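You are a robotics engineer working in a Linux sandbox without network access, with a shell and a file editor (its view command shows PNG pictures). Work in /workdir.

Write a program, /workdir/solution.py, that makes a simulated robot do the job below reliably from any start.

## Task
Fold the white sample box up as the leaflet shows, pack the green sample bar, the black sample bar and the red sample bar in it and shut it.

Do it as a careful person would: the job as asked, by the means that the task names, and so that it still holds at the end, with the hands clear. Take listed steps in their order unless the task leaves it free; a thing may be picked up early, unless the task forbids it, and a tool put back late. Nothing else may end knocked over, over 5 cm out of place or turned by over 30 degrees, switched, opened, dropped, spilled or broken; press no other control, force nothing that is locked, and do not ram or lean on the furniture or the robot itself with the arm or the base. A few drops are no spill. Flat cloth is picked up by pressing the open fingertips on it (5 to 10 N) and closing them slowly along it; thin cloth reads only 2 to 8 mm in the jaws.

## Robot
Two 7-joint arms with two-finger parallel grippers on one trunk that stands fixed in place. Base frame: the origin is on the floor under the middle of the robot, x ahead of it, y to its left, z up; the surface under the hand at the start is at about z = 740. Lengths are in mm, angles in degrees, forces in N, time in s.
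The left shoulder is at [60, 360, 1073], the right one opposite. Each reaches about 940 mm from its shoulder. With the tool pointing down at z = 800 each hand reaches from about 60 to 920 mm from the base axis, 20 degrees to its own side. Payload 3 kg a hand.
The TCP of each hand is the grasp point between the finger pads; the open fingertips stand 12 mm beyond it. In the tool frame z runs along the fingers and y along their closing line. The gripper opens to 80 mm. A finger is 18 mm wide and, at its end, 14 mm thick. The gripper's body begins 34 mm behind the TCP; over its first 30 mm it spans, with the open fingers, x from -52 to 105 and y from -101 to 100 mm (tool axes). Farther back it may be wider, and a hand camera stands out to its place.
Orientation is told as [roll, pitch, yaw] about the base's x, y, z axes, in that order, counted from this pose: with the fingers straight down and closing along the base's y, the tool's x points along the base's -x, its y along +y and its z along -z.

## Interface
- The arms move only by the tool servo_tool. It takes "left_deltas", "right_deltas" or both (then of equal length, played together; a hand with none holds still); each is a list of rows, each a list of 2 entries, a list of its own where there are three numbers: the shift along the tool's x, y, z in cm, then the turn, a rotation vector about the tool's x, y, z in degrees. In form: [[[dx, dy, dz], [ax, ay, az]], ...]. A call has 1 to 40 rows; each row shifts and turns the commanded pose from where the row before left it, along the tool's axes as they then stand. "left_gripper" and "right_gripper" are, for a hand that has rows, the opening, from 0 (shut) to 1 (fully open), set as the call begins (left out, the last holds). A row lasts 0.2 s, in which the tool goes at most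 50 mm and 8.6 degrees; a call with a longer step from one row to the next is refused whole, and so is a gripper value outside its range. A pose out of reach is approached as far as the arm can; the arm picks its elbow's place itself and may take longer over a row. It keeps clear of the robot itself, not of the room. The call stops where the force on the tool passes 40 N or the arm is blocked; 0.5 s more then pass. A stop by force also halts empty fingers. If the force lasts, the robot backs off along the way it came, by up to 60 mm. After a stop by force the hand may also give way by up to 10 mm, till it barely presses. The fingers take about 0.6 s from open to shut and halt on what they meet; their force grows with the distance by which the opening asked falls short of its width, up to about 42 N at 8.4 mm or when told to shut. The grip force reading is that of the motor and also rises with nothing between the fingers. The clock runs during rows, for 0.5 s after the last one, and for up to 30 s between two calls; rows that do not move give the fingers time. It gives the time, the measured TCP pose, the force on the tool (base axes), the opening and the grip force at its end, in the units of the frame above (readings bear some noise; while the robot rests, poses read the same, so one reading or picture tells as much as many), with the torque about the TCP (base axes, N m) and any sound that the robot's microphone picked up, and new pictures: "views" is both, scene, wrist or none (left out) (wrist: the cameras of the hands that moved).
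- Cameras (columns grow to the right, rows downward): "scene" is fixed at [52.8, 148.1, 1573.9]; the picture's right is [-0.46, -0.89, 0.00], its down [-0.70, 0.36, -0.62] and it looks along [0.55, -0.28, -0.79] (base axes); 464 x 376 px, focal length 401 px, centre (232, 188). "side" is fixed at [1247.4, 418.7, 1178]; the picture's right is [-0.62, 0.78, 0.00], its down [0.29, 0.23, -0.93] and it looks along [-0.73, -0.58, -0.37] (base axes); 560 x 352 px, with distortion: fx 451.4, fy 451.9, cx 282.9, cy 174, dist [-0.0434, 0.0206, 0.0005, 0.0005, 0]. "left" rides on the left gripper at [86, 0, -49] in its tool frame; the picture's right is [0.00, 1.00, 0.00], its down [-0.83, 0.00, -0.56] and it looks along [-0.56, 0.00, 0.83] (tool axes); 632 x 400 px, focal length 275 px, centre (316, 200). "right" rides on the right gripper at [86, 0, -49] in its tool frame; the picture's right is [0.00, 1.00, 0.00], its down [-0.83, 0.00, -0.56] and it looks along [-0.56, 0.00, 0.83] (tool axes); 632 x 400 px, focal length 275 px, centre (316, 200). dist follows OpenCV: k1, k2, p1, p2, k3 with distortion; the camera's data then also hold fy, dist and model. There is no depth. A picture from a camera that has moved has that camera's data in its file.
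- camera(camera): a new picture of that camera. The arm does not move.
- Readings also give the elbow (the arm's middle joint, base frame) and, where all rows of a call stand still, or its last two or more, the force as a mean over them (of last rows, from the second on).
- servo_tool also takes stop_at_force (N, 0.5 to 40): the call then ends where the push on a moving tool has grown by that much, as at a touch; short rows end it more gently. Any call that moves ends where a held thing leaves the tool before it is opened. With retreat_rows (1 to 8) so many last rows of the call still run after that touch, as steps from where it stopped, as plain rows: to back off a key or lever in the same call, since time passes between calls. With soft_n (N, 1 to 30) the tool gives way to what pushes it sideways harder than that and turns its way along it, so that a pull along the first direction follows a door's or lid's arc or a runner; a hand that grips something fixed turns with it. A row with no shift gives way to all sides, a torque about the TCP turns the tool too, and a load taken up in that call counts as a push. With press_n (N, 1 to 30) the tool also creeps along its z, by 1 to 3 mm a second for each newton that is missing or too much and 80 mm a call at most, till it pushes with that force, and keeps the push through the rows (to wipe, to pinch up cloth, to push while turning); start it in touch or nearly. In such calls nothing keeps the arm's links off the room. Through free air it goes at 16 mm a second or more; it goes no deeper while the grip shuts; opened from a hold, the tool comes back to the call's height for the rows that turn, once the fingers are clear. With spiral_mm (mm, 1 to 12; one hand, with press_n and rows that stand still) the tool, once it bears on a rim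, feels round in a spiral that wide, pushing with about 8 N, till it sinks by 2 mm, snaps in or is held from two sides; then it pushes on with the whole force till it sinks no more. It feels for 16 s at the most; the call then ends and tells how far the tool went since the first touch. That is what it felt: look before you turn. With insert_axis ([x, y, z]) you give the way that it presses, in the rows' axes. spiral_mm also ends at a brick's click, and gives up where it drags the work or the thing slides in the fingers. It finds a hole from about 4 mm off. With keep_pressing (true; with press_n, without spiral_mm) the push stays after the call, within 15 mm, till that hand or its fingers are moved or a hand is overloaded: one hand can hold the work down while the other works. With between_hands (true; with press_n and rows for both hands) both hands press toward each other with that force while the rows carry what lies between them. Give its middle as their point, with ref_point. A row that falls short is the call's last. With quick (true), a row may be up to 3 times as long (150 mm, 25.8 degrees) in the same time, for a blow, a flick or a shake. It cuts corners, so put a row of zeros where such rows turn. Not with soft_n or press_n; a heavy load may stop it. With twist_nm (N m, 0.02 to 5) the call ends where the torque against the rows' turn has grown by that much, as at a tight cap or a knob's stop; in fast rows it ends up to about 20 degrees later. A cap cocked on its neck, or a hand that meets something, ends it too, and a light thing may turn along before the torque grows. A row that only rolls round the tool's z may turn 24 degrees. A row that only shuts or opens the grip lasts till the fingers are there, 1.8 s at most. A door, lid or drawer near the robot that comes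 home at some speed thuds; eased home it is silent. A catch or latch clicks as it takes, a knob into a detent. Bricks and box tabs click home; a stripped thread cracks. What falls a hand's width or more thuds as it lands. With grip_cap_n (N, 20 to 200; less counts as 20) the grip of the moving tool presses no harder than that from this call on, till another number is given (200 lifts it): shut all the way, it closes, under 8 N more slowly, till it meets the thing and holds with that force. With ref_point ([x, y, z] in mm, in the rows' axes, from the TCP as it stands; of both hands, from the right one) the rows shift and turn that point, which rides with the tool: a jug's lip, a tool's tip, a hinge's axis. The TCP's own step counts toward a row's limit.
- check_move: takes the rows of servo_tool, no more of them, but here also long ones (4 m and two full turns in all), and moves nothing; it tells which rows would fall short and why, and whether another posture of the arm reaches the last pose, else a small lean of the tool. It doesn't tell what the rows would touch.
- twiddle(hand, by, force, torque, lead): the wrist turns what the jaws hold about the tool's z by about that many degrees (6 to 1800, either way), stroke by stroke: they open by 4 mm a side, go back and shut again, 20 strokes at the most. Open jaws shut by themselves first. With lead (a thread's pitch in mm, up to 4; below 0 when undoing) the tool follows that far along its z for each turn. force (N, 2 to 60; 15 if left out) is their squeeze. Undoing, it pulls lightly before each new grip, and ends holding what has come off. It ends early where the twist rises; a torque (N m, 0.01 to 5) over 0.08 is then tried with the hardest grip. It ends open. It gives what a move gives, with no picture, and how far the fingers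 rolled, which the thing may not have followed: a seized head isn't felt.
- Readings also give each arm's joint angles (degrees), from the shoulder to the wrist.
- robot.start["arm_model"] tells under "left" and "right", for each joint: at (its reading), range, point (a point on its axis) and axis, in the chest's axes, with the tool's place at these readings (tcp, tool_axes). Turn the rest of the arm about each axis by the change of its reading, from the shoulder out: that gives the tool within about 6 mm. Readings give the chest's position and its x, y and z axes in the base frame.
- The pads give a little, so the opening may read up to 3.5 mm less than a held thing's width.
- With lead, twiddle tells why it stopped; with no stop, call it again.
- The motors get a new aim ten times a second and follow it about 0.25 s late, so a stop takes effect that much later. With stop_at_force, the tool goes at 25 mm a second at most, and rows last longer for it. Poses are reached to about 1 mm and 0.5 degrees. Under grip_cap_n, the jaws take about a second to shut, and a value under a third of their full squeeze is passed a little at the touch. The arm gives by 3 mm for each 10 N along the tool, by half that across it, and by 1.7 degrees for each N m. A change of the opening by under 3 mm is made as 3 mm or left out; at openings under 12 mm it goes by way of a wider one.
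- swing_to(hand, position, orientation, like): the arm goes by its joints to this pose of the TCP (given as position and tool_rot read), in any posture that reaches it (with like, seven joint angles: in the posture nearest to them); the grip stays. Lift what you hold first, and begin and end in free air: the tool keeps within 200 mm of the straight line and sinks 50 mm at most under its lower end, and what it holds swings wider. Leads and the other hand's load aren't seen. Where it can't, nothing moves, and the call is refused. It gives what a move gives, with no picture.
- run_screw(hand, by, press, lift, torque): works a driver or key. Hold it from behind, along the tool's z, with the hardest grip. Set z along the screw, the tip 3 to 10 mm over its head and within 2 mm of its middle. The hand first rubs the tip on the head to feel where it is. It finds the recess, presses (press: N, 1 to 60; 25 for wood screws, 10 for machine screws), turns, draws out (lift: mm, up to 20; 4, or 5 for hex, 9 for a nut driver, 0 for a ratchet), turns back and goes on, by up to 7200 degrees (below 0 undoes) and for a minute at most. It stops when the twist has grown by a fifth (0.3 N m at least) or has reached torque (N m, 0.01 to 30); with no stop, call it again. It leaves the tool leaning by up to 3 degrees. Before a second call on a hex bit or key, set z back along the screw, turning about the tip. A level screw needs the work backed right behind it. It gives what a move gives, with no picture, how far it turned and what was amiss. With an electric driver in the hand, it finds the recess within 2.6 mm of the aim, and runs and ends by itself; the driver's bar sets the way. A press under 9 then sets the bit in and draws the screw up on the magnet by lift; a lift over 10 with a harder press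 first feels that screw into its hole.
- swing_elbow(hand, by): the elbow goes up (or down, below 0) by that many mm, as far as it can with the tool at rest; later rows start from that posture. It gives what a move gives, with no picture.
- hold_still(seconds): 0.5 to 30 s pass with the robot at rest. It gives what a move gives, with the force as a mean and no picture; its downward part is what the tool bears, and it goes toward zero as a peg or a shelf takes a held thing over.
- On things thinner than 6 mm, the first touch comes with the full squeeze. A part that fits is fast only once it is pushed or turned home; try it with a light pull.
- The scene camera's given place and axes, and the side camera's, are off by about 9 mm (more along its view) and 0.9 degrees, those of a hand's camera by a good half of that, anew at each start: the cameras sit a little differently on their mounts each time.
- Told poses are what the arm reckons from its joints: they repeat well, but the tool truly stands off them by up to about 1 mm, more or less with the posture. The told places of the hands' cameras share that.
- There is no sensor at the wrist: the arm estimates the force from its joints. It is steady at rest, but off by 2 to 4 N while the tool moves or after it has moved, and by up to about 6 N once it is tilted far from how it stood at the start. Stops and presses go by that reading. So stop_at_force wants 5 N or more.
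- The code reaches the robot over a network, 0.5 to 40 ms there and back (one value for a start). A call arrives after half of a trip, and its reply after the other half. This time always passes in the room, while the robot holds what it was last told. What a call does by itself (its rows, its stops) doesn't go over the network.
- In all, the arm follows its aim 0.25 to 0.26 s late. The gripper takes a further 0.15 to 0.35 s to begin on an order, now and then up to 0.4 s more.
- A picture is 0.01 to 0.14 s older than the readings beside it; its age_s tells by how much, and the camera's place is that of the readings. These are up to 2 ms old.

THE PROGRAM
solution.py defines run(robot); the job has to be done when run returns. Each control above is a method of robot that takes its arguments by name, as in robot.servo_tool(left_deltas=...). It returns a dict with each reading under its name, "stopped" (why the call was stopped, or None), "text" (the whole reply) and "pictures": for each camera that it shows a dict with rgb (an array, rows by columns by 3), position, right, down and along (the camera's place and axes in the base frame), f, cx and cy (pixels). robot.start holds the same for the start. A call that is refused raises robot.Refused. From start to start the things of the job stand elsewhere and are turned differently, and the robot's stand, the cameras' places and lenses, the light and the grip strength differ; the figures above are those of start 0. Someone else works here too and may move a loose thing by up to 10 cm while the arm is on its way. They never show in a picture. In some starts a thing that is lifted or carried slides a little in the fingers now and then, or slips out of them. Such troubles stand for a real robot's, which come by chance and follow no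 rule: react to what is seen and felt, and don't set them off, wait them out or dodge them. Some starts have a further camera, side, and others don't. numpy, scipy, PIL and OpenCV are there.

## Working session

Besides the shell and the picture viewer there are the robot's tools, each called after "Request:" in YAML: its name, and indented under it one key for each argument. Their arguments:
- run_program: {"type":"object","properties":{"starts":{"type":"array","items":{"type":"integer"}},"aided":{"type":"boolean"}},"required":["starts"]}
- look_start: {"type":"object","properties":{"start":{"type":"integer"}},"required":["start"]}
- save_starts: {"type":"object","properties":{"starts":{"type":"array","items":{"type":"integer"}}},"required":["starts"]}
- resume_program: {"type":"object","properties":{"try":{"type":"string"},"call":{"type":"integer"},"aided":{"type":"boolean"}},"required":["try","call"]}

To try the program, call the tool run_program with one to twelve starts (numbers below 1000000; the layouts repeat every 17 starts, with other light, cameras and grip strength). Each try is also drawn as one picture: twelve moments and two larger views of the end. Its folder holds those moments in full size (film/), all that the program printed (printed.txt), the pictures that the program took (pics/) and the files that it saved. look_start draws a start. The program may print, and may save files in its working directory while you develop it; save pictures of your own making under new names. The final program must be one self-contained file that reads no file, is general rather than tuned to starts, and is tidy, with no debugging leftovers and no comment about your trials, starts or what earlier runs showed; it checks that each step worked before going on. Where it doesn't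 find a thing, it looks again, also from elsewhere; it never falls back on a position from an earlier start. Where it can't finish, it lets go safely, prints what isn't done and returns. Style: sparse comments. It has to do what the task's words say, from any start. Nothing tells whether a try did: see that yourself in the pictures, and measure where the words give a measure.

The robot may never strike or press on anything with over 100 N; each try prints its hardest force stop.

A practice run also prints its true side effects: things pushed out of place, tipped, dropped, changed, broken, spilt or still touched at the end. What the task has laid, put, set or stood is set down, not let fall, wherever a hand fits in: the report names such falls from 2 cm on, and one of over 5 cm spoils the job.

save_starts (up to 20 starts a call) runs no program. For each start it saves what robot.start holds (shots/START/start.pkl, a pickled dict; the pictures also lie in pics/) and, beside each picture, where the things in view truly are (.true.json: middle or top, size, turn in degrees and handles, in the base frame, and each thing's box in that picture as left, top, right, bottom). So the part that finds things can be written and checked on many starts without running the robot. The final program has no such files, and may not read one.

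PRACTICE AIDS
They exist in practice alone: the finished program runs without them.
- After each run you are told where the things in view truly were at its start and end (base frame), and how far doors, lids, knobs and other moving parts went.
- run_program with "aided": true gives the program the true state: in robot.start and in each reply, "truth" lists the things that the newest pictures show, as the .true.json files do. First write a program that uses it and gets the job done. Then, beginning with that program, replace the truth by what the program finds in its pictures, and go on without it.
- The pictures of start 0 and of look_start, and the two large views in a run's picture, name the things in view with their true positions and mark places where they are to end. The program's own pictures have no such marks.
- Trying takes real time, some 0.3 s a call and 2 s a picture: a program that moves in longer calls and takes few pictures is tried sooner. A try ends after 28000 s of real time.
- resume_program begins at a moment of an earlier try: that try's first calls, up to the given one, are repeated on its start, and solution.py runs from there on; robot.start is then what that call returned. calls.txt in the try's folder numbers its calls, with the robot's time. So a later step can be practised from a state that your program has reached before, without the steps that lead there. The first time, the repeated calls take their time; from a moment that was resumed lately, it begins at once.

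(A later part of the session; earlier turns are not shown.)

View /workdir/v/ends.png

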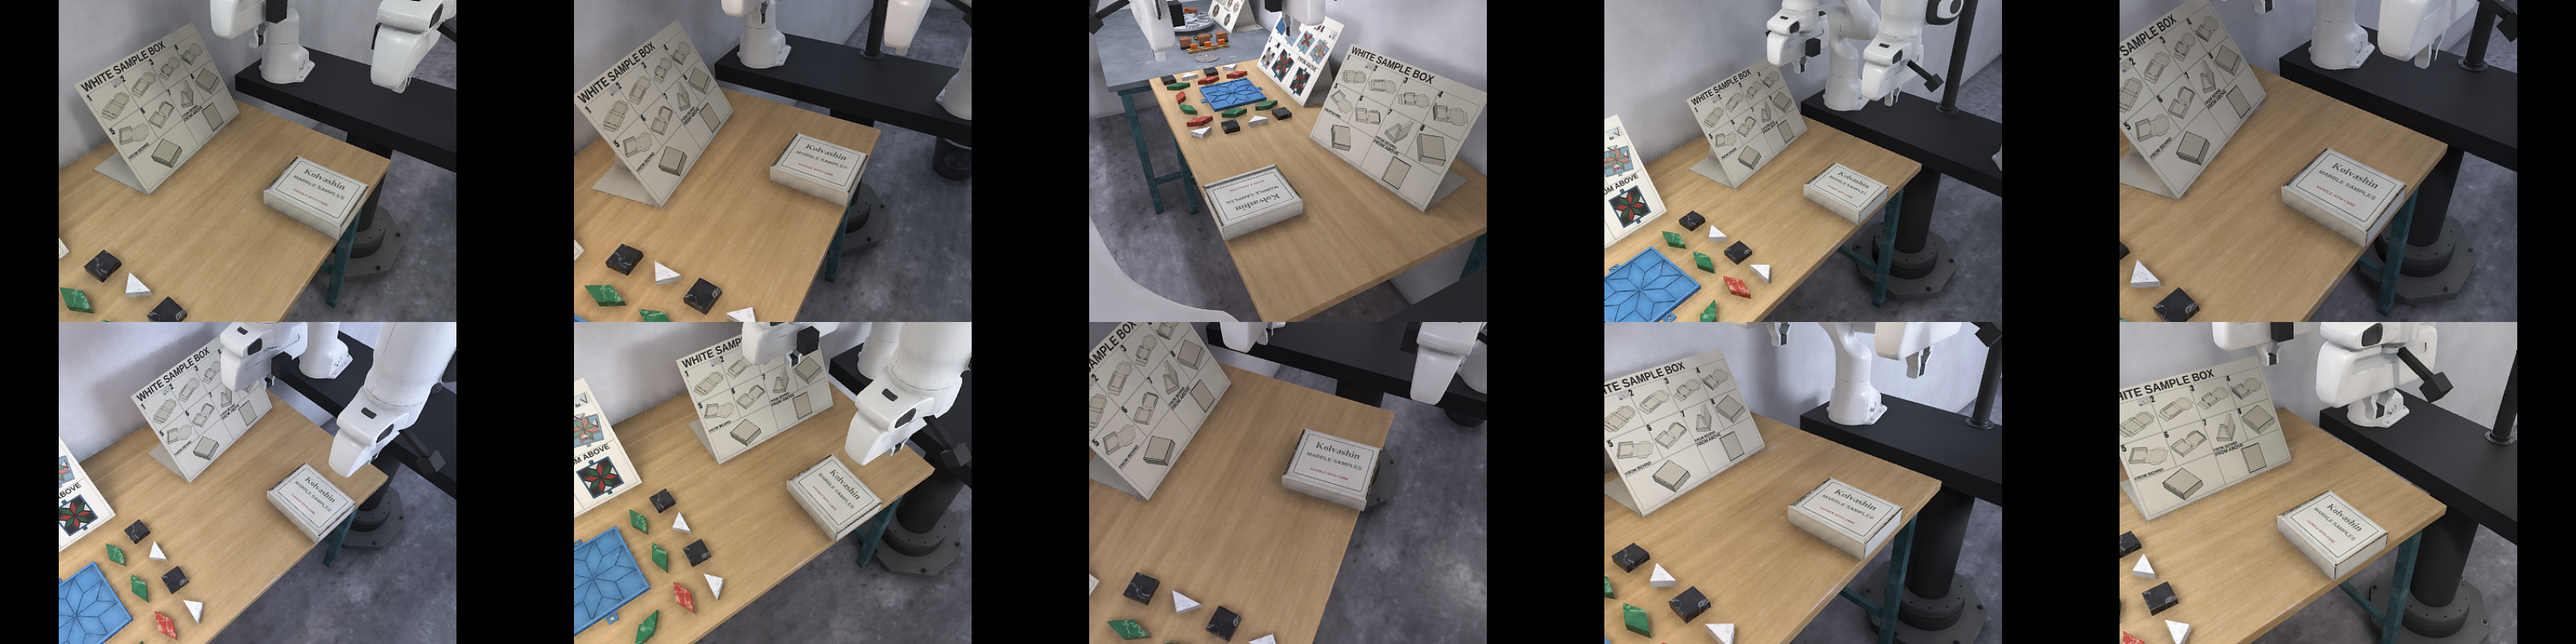

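View /workdir/runs/110_start215/film.png

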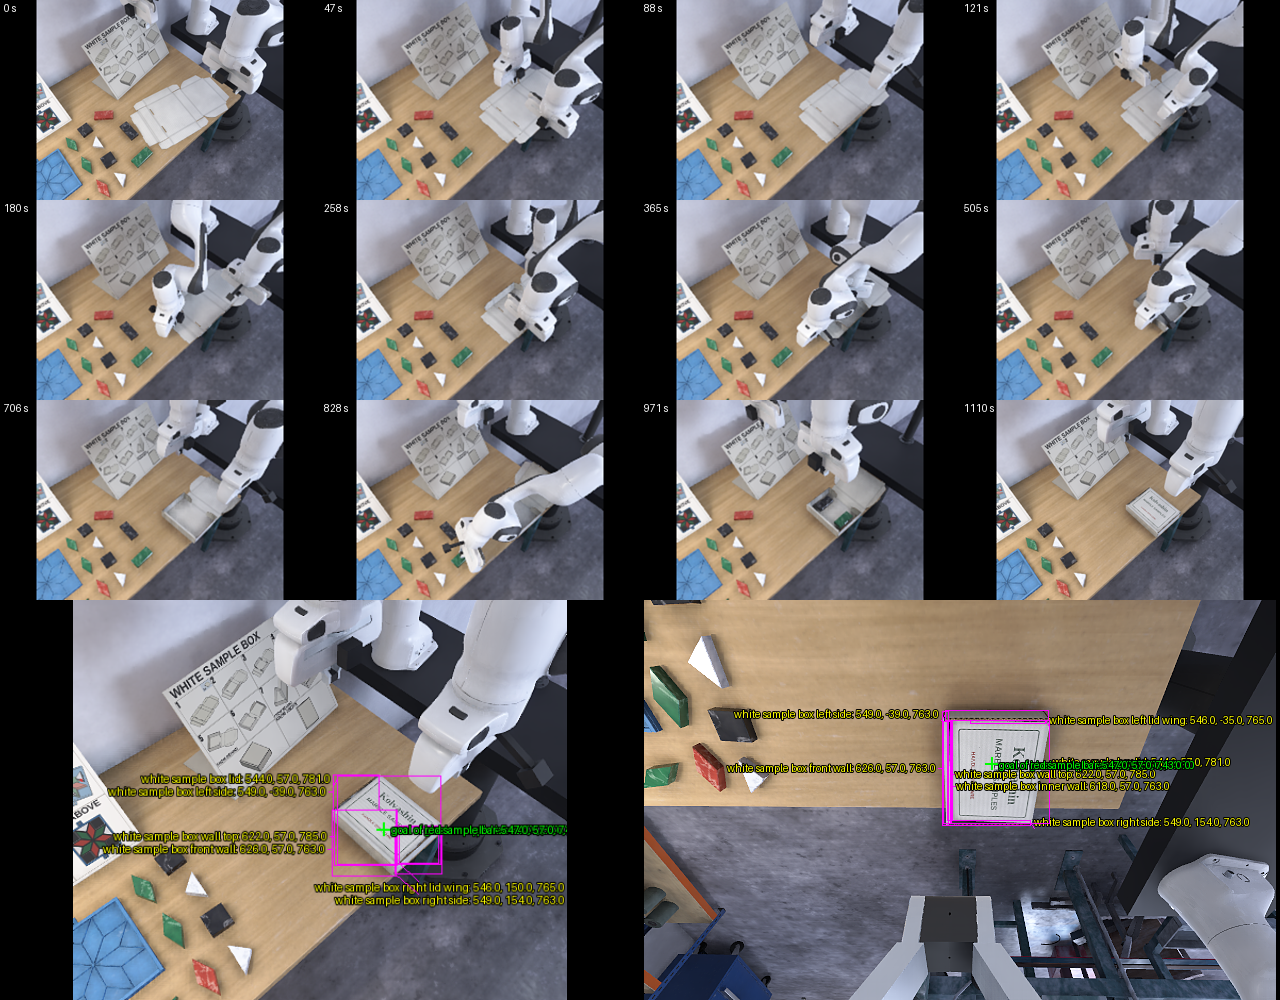

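```bash
cd /workdir && sed -n 1,560p solution.py
```

```text
"""Folds the white sample box, packs the three sample bars in it and shuts it.

Hands are +1 (left) and -1 (right). The box frame stands on the table under the middle of the
base, with u toward the front wall, v to the left and z up. Lengths are in mm, angles in degrees.
"""
import re

import cv2
import numpy as np
from scipy.optimize import least_squares
from scipy.spatial.transform import Rotation

HANDS = {1: 'left', -1: 'right'}
TABLE = 740.0
REACH = 780
DOWN = np.diag([-1.0, 1.0, -1.0])
UP = np.array([0.0, 0.0, 1.0])
TIP = (0, 0, 12)
HAND = np.array([(x, y, z) for x in (-22, 22) for y in np.linspace(-102, 102, 7) for z in (-34, -110)]
                + [(x, y, z) for x in (-52, 70, 112) for y in (-20, 20) for z in (-45, -88)])  # body and camera

CARD = 3.0
BASE_U, BASE_V, WALL = 76.5, 96.5, 43.5
LID, LID_V, WING, FLAP = 142.5, 92.0, 35.5, 36.0
BAR = np.array([85.0, 40.0, 18.0])
LOCKED = {'front': 89.5, 'top': 81, 'inner': 98, ('side', 1): 89, ('side', -1): 89,
          ('ear', 1, 1): 90, ('ear', -1, 1): 90}
SLOTS = {'green': 41, 'black': -41, 'red': 0}


class Blocked(Exception):
    """A move did not go as planned; the step is tried again after a new look."""


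class Stuck(Exception):
    """The job cannot be finished."""


def vec(*values):
    return np.array(values, float)


def cs(angle):
    return np.cos(np.radians(angle)), np.sin(np.radians(angle))


def rx(angle):
    c, s = cs(angle)
    return np.array([[1, 0, 0], [0, c, -s], [0, s, c]])


def ry(angle):
    c, s = cs(angle)
    return np.array([[c, 0, s], [0, 1, 0], [-s, 0, c]])


def rz(angle):
    c, s = cs(angle)
    return np.array([[c, -s, 0], [s, c, 0], [0, 0, 1]])


def about(rotvec):
    return Rotation.from_rotvec(rotvec, degrees=True).as_matrix()


def rotvec_of(matrix):
    return Rotation.from_matrix(matrix).as_rotvec(degrees=True)


def bearing(d):
    return np.degrees(np.arctan2(d[1], d[0]))


def wrap(angle, period=360):
    return (angle + period / 2) % period - period / 2


def sideways(h, lean=0):
    """Fingers closing along u, the camera on the hand's own side, leaning out to that side."""
    return rx(-h * lean) @ rz(-90 * h)


def shoulder(h):
    return vec(60, 360 * h)


class Frame:
    def __init__(self, x=0.0, y=0.0, yaw=0.0, z=0.0):
        self.xy, self.yaw, self.z = vec(x, y), yaw, z
        self.origin, self.axes = vec(x, y, TABLE + z), rz(yaw)

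    def world(self, points):
        return self.origin + np.asarray(points, float) @ self.axes.T

    def local(self, points):
        return (np.asarray(points, float) - self.origin) @ self.axes

    def pose(self, point, turn=np.eye(3), at=TIP):
        """The TCP pose that puts the tool's point `at` on `point`, turned from straight down."""
        axes = self.axes @ turn @ DOWN
        return self.world(point) - axes @ vec(*at), axes

    def toward(self, other, t):
        return Frame(*(self.xy + (other.xy - self.xy) * t), self.yaw + wrap(other.yaw - self.yaw) * t)


ROOM = Frame()


def shifted(pose, by):
    return pose[0] + by, pose[1]


class Arms:
    """Turns poses into servo rows and keeps track of where each hand has been sent."""

    def __init__(self, robot):
        self.robot = robot
        self.reading = robot.start
        self.clicks = 0
        self.sync()

    def take(self, reply):
        self.reading = reply
        self.clicks += sum(line.count('click') for line in reply['text'].splitlines() if 'heard' in line)

    def read(self, h, what):
        return np.array(self.reading[f'{HANDS[h]}_{what}'], float)

    def pose(self, h):
        turn = Rotation.from_euler('xyz', self.read(h, 'tool_rot'), degrees=True)
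        return self.read(h, 'position'), turn.as_matrix() @ DOWN

    def tip(self, h):
        position, axes = self.pose(h)
        return position + axes @ TIP

    def sync(self):
        self.aim = {h: self.pose(h) for h in HANDS}

    @staticmethod
    def yaw_and_lean(h, axes):
        """Splits an orientation into a yaw within the wrist's range and the lean left over."""
        _, _, z, w = Rotation.from_matrix(axes @ DOWN).as_quat()
        yaw = wrap(2 * bearing((w, z)) + 65 * h) - 65 * h
        return yaw, rotvec_of(axes @ DOWN @ rz(-yaw))

    def between(self, h, a, b, t):
        (yaw_a, lean_a), (yaw_b, lean_b) = self.yaw_and_lean(h, a[1]), self.yaw_and_lean(h, b[1])
        turn = about(lean_a + (lean_b - lean_a) * t) @ rz(yaw_a + (yaw_b - yaw_a) * t)
        return a[0] + (b[0] - a[0]) * t, turn @ DOWN

    def rows_needed(self, h, a, b, step):
        (yaw_a, lean_a), (yaw_b, lean_b) = self.yaw_and_lean(h, a[1]), self.yaw_and_lean(h, b[1])
        turn = abs(yaw_b - yaw_a) + np.linalg.norm(lean_b - lean_a)
        return int(np.ceil(max(np.linalg.norm(b[0] - a[0]) / step, turn / 8, 0.5)))

    def move(self, ways, step=40, grip=None, rest=0, guard=None, feel=None, carry=False):
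        """Takes each hand through its poses, in step with the other.

        A push of more than `guard` newtons raises Blocked; one of `feel` ends the move and
        returns True. Card that slips out of loose fingers matters only with `carry`.
        """
        aims = dict(self.aim)
        paths = {h: [aims[h]] for h in ways}
        for i in range(max(map(len, ways.values()))):
            legs = {h: (paths[h][-1], way[min(i, len(way) - 1)]) for h, way in ways.items()}
            n = max(self.rows_needed(h, *leg, step) for h, leg in legs.items())
            for h, leg in legs.items():
                paths[h] += [self.between(h, *leg, (k + 1) / n) for k in range(n)]
        for path in paths.values():
            path += path[-1:] * rest
        for i in range(0, len(path) - 1, 40):
            stop = self.servo({h: p[i:i + 41] for h, p in paths.items()}, grip, guard or feel)
            slipped = re.search(r'row (\d+).*left the tool', stop)
            if slipped and not carry:
                rest_of = {h: paths[h][i + int(slipped[1]):] if h in paths else [aims[h]] for h in HANDS}
                return self.move(rest_of, step, guard=guard, feel=feel)
            if stop and feel and not slipped:
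                return True
            if stop:
                raise Blocked(stop)
        return False

    def servo(self, paths, grip, limit):
        order = {'stop_at_force': limit} if limit else {}
        for h, path in paths.items():
            order[f'{HANDS[h]}_deltas'] = [[((q - p) @ a / 10).tolist(), rotvec_of(a.T @ b).tolist()]
                                           for (p, a), (q, b) in zip(path, path[1:])]
            if grip is not None:
                order[f'{HANDS[h]}_gripper'] = grip / 80
        self.take(self.robot.servo_tool(**order))
        self.aim.update({h: path[-1] for h, path in paths.items()})
        if self.reading['stopped']:
            self.sync()
        elif 'out of reach' in self.reading['text']:
            self.sync()
            raise Blocked('out of reach')
        return self.reading['stopped'] or ''

    def go(self, h, *poses, **how):
        return self.move({h: poses}, **how)

    def grip(self, h, width, rest=4):
        self.go(h, self.aim[h], grip=width, rest=rest)
        return float(self.read(h, 'grip_width'))

    def wait(self, seconds):
        self.take(self.robot.hold_still(seconds=seconds))

    def lean(self, directions, force, first, limit):
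        """Slowly advances each hand till it pushes with `force`. Returns how far they went, or None."""
        start = {h: (self.aim[h], self.read(h, 'ft_force')) for h in directions}
        gone = dict.fromkeys(directions, float(first))
        while max(gone.values()) <= limit:
            self.move({h: [shifted(start[h][0], d * gone[h])] for h, d in directions.items()}, step=1.7, rest=2)
            push = {h: (start[h][1] - self.read(h, 'ft_force')) @ d for h, d in directions.items()}
            weak = [h for h in directions if push[h] < force - 2.5]
            if not weak:
                return max(gone.values())
            for h in weak:
                gone[h] += 2.5 if push[h] < 4 else np.clip((force - push[h]) / 3, 1, 4)
        return None

    def raised(self, h, height):
        position, axes = self.aim[h]
        return shifted((position, axes), UP * max(0, TABLE + height - (position + axes @ TIP)[2]))

    def straighten(self, h, pose):
        """Swings an arm to the pose with its elbow up, if it has fallen short or its elbow has wandered."""
        position, axes = pose
        heading = bearing((position - axes[:, 2] * 207)[:2] - shoulder(h))
        like = vec(-h * heading, 25, 0, 115, 0, 45, h * (self.yaw_and_lean(h, axes)[0] - heading))
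        if (np.abs(self.read(h, 'joint angles') - like)[[0, 2, 4]].max() > 15
                or np.linalg.norm(self.read(h, 'position') - position) > 15):
            orientation = Rotation.from_matrix(axes @ DOWN).as_euler('xyz', degrees=True)
            try:
                self.take(self.robot.swing_to(hand=HANDS[h], position=position.tolist(),
                                              orientation=orientation.tolist(), like=like.tolist()))
            except self.robot.Refused:
                self.take(self.robot.swing_elbow(hand=HANDS[h], by=250))


def mirrored(half):
    return half + [(u, -v) for u, v in half[::-1]]


def strip(u0, u1, v):
    return mirrored([(u0, v), (u1, v)])


# Each panel of the flat blank: parent, a point on its crease, the way it extends, its outline.
PANELS = {
    'base': (None, None, None, strip(-BASE_U, BASE_U, BASE_V)),
    'front': ('base', (BASE_U, 0), 0, strip(BASE_U, 120, 96.5)),
    'top': ('front', (120, 0), 0, strip(120, 126.5, 94)),
    'inner': ('top', (126.5, 0), 0, mirrored([(126.5, 94), (168, 91.5)])),
    'back': ('base', (-BASE_U, 0), 180, strip(-BASE_U, -120, 96.5)),
    'lid': ('back', (-120, 0), 180, strip(-120, -262.5, LID_V)),
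    'flap': ('lid', (-262.5, 0), 180, mirrored([(-262.5, 88.5), (-299, 77)])),
}
for _s in HANDS:
    for _part, _parent, _crease, _heading, _shape in (
            (('side', _s), 'base', (0, BASE_V), 90, [(-74, 96.5), (74, 96.5), (74, 140), (-74, 140)]),
            (('ear', _s, 1), ('side', _s), (74, 0), 0,
             [(74, 99), (129.5, 99), (129.5, 128.5), (109, 138.5), (74, 138.5)]),
            (('ear', _s, -1), ('side', _s), (-74, 0), 180,
             [(-74, 99), (-124.5, 99), (-124.5, 128.5), (-104, 138.5), (-74, 138.5)]),
            (('wing', _s), 'lid', (0, LID_V), 90,
             [(-124, 92), (-130, 104), (-142, 115.5), (-163, 127.5), (-244, 128), (-259, 92)])):
        PANELS[_part] = (_parent, (_crease[0], _s * _crease[1]), _s * _heading, [(u, _s * v) for u, v in _shape])
HINGES = [part for part in PANELS if part != 'base']
SWING = {'side': 115, 'ear': 125, 'front': 100, 'top': 110, 'inner': 115,
         'back': 95, 'lid': 100, 'flap': 125, 'wing': 100}


def soft(x, zero, one):
    return np.clip((x - zero) / (one - zero), 0, 1)


def sample(image, pixels):
    return cv2.remap(image, pixels.astype(np.float32), None, cv2.INTER_LINEAR, borderMode=cv2.BORDER_REPLICATE)


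def grid(xs, ys):
    return np.array([(x, y) for x in xs for y in ys], float)


def around(value, span, step):
    return np.arange(value - span, value + span + step / 2, step)


def slab(outline, height):
    """The lower and the upper face of a flat piece, with six corners each."""
    outline = list(outline) + [outline[-1]] * (6 - len(outline))
    return np.array([[(u, v, z) for u, v in outline] for z in (0, height)], float)


def rim(slabs, is_cut, spacing):
    """Points along the outlines of slabs: rows of slab, corner, share of the way to the next, cut or creased."""
    rows = []
    for k, (face, _) in enumerate(slabs):
        for i in range(6):
            ends = face[[i, (i + 1) % 6], :2]
            n = int(np.linalg.norm(ends[1] - ends[0]) / spacing)
            rows += [(k, i, (j + 0.5) / n, is_cut(k, ends)) for j in range(n)]
    return [np.array(column) for column in zip(*rows)]


def is_cut_edge(k, ends):
    part = list(PANELS)[k]
    creases = [PANELS[hinge][1:3] for hinge in HINGES if part in (hinge, PANELS[hinge][0])]
    return not any(np.abs((ends - point) @ cs(heading)).max() < 1 for point, heading in creases)


BLANK = np.array([slab(panel[3], CARD) for panel in PANELS.values()])
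BLANK_RIM = rim(BLANK, is_cut_edge, 5)
BRICK = slab(strip(-BAR[0] / 2, BAR[0] / 2, BAR[1] / 2), BAR[2])[:, :4].reshape(8, 3)
HALO = (BRICK - 9 * UP) * (1 + 10 / BAR) + 9 * UP
PAGE = slab([(-211, 0), (211, 0), (211, -302), (-211, -302)], 1)[None]
PAGE_RIM = rim(PAGE, lambda k, ends: True, 6)
LEAFLET = PAGE @ rx(-60).T + 3 * UP


def folded(angle):
    """The blank's panels in the box frame, folded by these hinge angles."""
    placed = {'base': (np.eye(3), np.zeros(3))}
    for part in HINGES:
        parent, crease, heading, _ = PANELS[part]
        turn, point = rz(heading) @ ry(-angle[part]) @ rz(-heading), vec(*crease, CARD / 2)
        axes, origin = placed[parent]
        placed[part] = axes @ turn, origin + axes @ (point - turn @ point)
    return np.array([flat @ axes.T + origin for flat, (axes, origin) in zip(BLANK, placed.values())])


def differ(angle, other):
    change = {part: angle[part] - other[part] for part in HINGES}
    change['inner'] += change.pop('top')  # the wall top is too narrow to be read by itself
    return max(map(abs, change.values()))


class Camera:
    def __init__(self):
        self.mount = np.zeros(6)  # shift and turn from its told place
        self.wood = vec(-0.16, -0.33, -0.57)  # log colour of the wood against white card
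        self.white = np.log(vec(190, 190, 190))


class Picture:
    """One view of a hand camera, with its colours taken relative to the table's wood."""

    ROWS = 268  # the fingers show below this row

    def __init__(self, shot, camera):
        self.camera = camera
        self.position = np.array(shot['position'], float)
        self.axes = np.stack([shot['right'], shot['down'], shot['along']], 1)
        self.lens = vec(shot['f'], shot.get('fy', shot['f'])), vec(shot['cx'], shot['cy']) - 0.5
        self.dist = shot.get('dist')
        self.settle()
        log = np.log(np.asarray(shot['rgb'])[:self.ROWS].astype(np.float32) + 4)
        warm, mid = log[..., 0] - log[..., 2], log[..., 1] - log[..., 2]
        wood = (warm > 0.25) & (mid > 0.35 * warm) & (mid < 0.8 * warm) & (log[..., 0] > 4.2)
        if wood.sum() > 3000:
            camera.white = np.median(log[wood], 0) - camera.wood
        self.colour = cv2.GaussianBlur(log - camera.white.astype(np.float32), (0, 0), 0.8)
        red, green, blue = np.moveaxis(self.colour, -1, 0)
        self.light, self.warm, self.green = (red + green + blue) / 3, red - blue, green - (red + blue) / 2
        self.tones = np.dstack([self.light, -2.5 * self.warm])
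        self.wood = (soft(self.warm, 0.15, 0.3) * soft(self.warm, 0.75, 0.6) * soft(self.green, -0.07, -0.02)
                     * soft(self.green, 0.16, 0.1) * soft(self.light, -1.4, -1.1))
        grey = soft(np.abs(self.warm) + np.abs(self.green), 0.3, 0.17)
        self.card = (grey * (soft(self.light, -0.6, -0.3) - 0.3 * soft(self.light, -0.9, -1.3))
                     - (1 - grey) * (0.3 + 0.7 * soft(self.light, -0.95, -0.6)))
        self.glare = grey * soft(self.light, -0.9, -0.6)
        self.marble = {'green': soft(self.green, 0.13, 0.22) * soft(np.abs(self.warm + 0.2), 0.45, 0.3),
                       'black': (soft(np.abs(self.green), 0.16, 0.1) * soft(self.light, -0.55, -0.75)
                                 * soft(self.light + 5 * self.warm, -0.85, -1.2)),
                       'red': soft(self.green, -0.09, -0.18) * soft(self.warm, 0.15, 0.3)}

    def settle(self):
        """Applies the camera's offset on its mount."""
        self.eye = self.position + self.axes @ self.camera.mount[:3]
        self.eye_axes = self.axes @ about(self.camera.mount[3:])

    def project(self, points):
        local = (points - self.eye) @ self.eye_axes
        xy = local[..., :2] / np.maximum(local[..., 2:], 20)
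        if self.dist is not None:
            k1, k2, _, _, k3 = self.dist
            r2 = np.minimum((xy ** 2).sum(-1, keepdims=True), 2.5)
            xy = xy * (1 + r2 * (k1 + r2 * (k2 + r2 * k3)))
        return xy * self.lens[0] + self.lens[1]

    def sees(self, pixels, margin=0):
        return ((pixels >= margin) & (pixels <= np.array(self.light.shape[::-1]) - 1 - margin)).all(-1)

    def shows(self, bar):
        return self.sees(self.project(bar.world(BRICK[4:])), -2).all()

    def pick(self, image, pixels):
        """Nearest pixel values; 0 outside the picture."""
        index = np.clip(np.rint(pixels), 0, np.array(image.shape[1::-1]) - 1).astype(int)
        return image[index[..., 1], index[..., 0]] * self.sees(pixels)

    def cover(self, solids):
        """The mask of the pixels that these convex solids cover."""
        mask = np.zeros(self.light.shape, np.uint8)
        for pixels in self.project(np.asarray(solids)):
            cv2.fillConvexPoly(mask, cv2.convexHull(np.rint(pixels.reshape(-1, 2) * 8).astype(np.int32)), 1, shift=3)
        return mask > 0

    def sharpness(self, solid):
        """How much of a convex solid's outline lies on an edge."""
        hull = cv2.convexHull(self.project(solid).astype(np.float32))[:, 0]
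        sides = np.roll(hull, -1, 0) - hull
        lengths = np.linalg.norm(sides, axis=1)
        points = hull[:, None] + sides[:, None] * np.linspace(0.05, 0.95, 12)[:, None]
        normal = (sides @ [[0, -2], [2, 0]] / lengths[:, None])[:, None]
        inner, outer = (sample(self.colour, points + d) for d in (-normal, normal))
        return np.average(soft(np.linalg.norm(inner - outer, axis=-1), 0.2, 0.7).mean(1), weights=lengths)


class Edges:
    """The points on the outlines of card faces at which a picture should show an edge."""

    def __init__(self, picture, slabs, rim):
        owner, corner, t, cut = rim
        across = slabs[:, 1, 0] - slabs[:, 0, 0]
        upper = ((picture.eye - slabs[:, 0, 0]) * across).sum(1) > 0
        faces = slabs[np.arange(len(slabs)), upper.astype(int)]
        facing = across * np.where(upper, 1, -1)[:, None] / np.linalg.norm(across, axis=1, keepdims=True)
        sides = np.roll(faces, -1, 1) - faces
        outward = np.cross(sides, facing[:, None])
        outward *= np.sign(((faces - faces.mean(1, keepdims=True)) * outward).sum(-1, keepdims=True))
        outward /= np.linalg.norm(outward, axis=-1, keepdims=True) + 1e-9
        points = faces[owner, corner] + sides[owner, corner] * t[:, None]
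        pixels = picture.project(points)
        along = picture.project(points + 0.01 * sides[owner, corner]) - pixels
        normal = along @ [[0, -1], [1, 0]] / (np.linalg.norm(along, axis=1, keepdims=True) + 1e-9)
        normal *= np.sign(((picture.project(points + outward[owner, corner]) - pixels) * normal).sum(1, keepdims=True))

        # Where each line of sight crosses each face's plane, and how far inside its outline.
        rays = points - picture.eye
        slope = rays @ facing.T
        depth = ((faces[:, 0] - picture.eye) * facing).sum(1) / np.where(np.abs(slope) < 1e-6, 1e-6, slope)
        beyond = (((picture.eye - faces) * outward).sum(-1)
                  + depth[..., None] * (rays @ outward.reshape(-1, 3).T).reshape(len(rays), -1, 6))
        inside = np.where(outward.any(-1), beyond, -np.inf).max(-1) < np.where(cut, 2.5, -1)[:, None]
        inside[np.arange(len(owner)), owner] = False
        hidden = (inside & (depth > 0) & (depth < 0.996)).any(1)
        backed = picture.pick(picture.cover(faces), pixels + 2.5 * normal)
        brown = cut & ((rays * outward[owner, corner]).sum(1) < -0.45 * np.linalg.norm(rays, axis=1))
        shown = ~hidden & picture.sees(pixels, 3)

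        # A cut edge shows as a brown strip; with card behind it, its far side is an edge too.
        near, far = np.flatnonzero(shown & (brown | ~backed)), np.flatnonzero(shown & brown & backed)
        keep = np.r_[near, far]
        self.picture, self.normal, self.cut = picture, np.r_[normal[near], -normal[far]], cut[keep]
        self.at = owner[keep], np.r_[upper[owner[near]], ~upper[owner[far]]].astype(int), corner[keep], t[keep, None]

    def pixels(self, slabs):
        owner, face, corner, t = self.at
        return self.picture.project(slabs[owner, face, corner] * (1 - t) + slabs[owner, face, (corner + 1) % 6] * t)

    def contrast(self, slabs, reach):
        """How much lighter or greyer it is inside than outside, at whole pixel offsets up to `reach`."""
        at = self.pixels(slabs)[:, None] + self.normal[:, None] * np.arange(-reach - 1, reach + 2)[:, None]
        if not len(at):
            return np.zeros((0, 2 * reach + 1))
        tones = sample(self.picture.tones, at)
        return np.linalg.norm(np.maximum(tones[:, :-2] - tones[:, 2:], 0), axis=-1)

    def match(self, slabs, reach):
        """Where the picture has its edge near each point, and how far that can be trusted."""
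        contrast = self.contrast(slabs, reach + 1)
        offsets = np.arange(-reach, reach + 1)
        peak = (contrast[:, 1:-1] >= contrast[:, :-2]) & (contrast[:, 1:-1] >= contrast[:, 2:])
        strength = peak * np.minimum(contrast[:, 1:-1], 0.6)
        best = np.argmax(strength * (1 - 0.5 * np.abs(offsets) / reach), 1)
        rows = np.arange(len(best))
        low, mid, high = (contrast[rows, best + k] for k in range(3))
        offset = offsets[best] + np.clip(0.5 * (high - low) / np.maximum(2 * mid - low - high, 1e-3), -0.5, 0.5)
        trust = soft(strength[rows, best], 0.1, 0.45) * np.where(self.cut, 1, 0.5)
        return self.pixels(slabs) + self.normal * offset[:, None], trust


def refine(pictures, model, rim, values, spread, reaches):
    """Fits a model's outlines to the pictures' edges.

    `model` turns values into slabs; `spread` is how far each value is expected to be off.
    Returns the values and the share of the outline that lies on an edge.
    """
    values = expected = np.array(values, float)
    for reach in reaches:
        slabs = model(values)
        found = [(edges, *edges.match(slabs, reach)) for edges in (Edges(picture, slabs, rim) for picture in pictures)]
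        trust = np.concatenate([weight for _, _, weight in found])
        if len(trust) < 20:
            return values, 0.0

        def misses(values):
            slabs = model(values)
            return np.concatenate([((edges.pixels(slabs) - target) * edges.normal).sum(1)
                                   for edges, target, _ in found])

        def residuals(x):
            miss, scale = misses(expected + spread * x), 0.25 * reach + 0.2
            return np.r_[trust * scale * np.sign(miss) * np.sqrt(np.log1p((miss / scale) ** 2)), 0.5 * x]

        values = expected + spread * least_squares(residuals, (values - expected) / spread, max_nfev=12, ftol=1e-4).x
    return values, np.mean((np.abs(misses(values)) < 1.3) & (trust > 0.1))


def search(pictures, terms, places, yaws):
    """Scores frames on a grid; `terms` pair points of the frame with a map of each picture.

    Returns the frames at the best places, best first.
    """
    if not len(places):
        return []
    places = np.c_[places, np.zeros(len(places))]
    scores = np.zeros((len(yaws), len(places)))
    for points, of in terms:
        maps = [cv2.GaussianBlur(of(picture).astype(np.float32), (0, 0), 1.2) for picture in pictures]
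        for i, yaw in enumerate(yaws):
            world = Frame(0, 0, yaw).world(points) + places[:, None]
            for picture, image in zip(pictures, maps):
                scores[i] += picture.pick(image, picture.project(world)).mean(1)
    best, left = [], scores.max(0)
    while len(best) < 4 and np.isfinite(left).any():
        k = left.argmax()
        best.append(Frame(*places[k, :2], yaws[scores[:, k].argmax()]))
        left[np.linalg.norm(places - places[k], axis=1) < 35] = -np.inf
    return best


def climb(score, values, steps, shrinks):
    """Raises a score by changing one value at a time, in ever smaller steps."""
    values, best = np.array(values, float), score(values)
    for step in [np.diag(steps) / 2 ** k for k in range(shrinks)]:
        for _ in range(12):
            before = best
            for change in [*step, *-step]:
                better = score(values + change)
                if better > best:
                    values, best = values + change, better
            if best == before:
                break
    return values, best


class BoxFit:
    """Fits the box's place and hinge angles to a pair of pictures."""

    def __init__(self, pictures, bars, expected):
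        self.pictures, self.expected = pictures, expected
        bricks = np.reshape([bar.world(BRICK) for bar in bars], (-1, 8, 3))
        self.bases = [np.where(picture.cover(bricks), -picture.card, picture.card) for picture in pictures]
```

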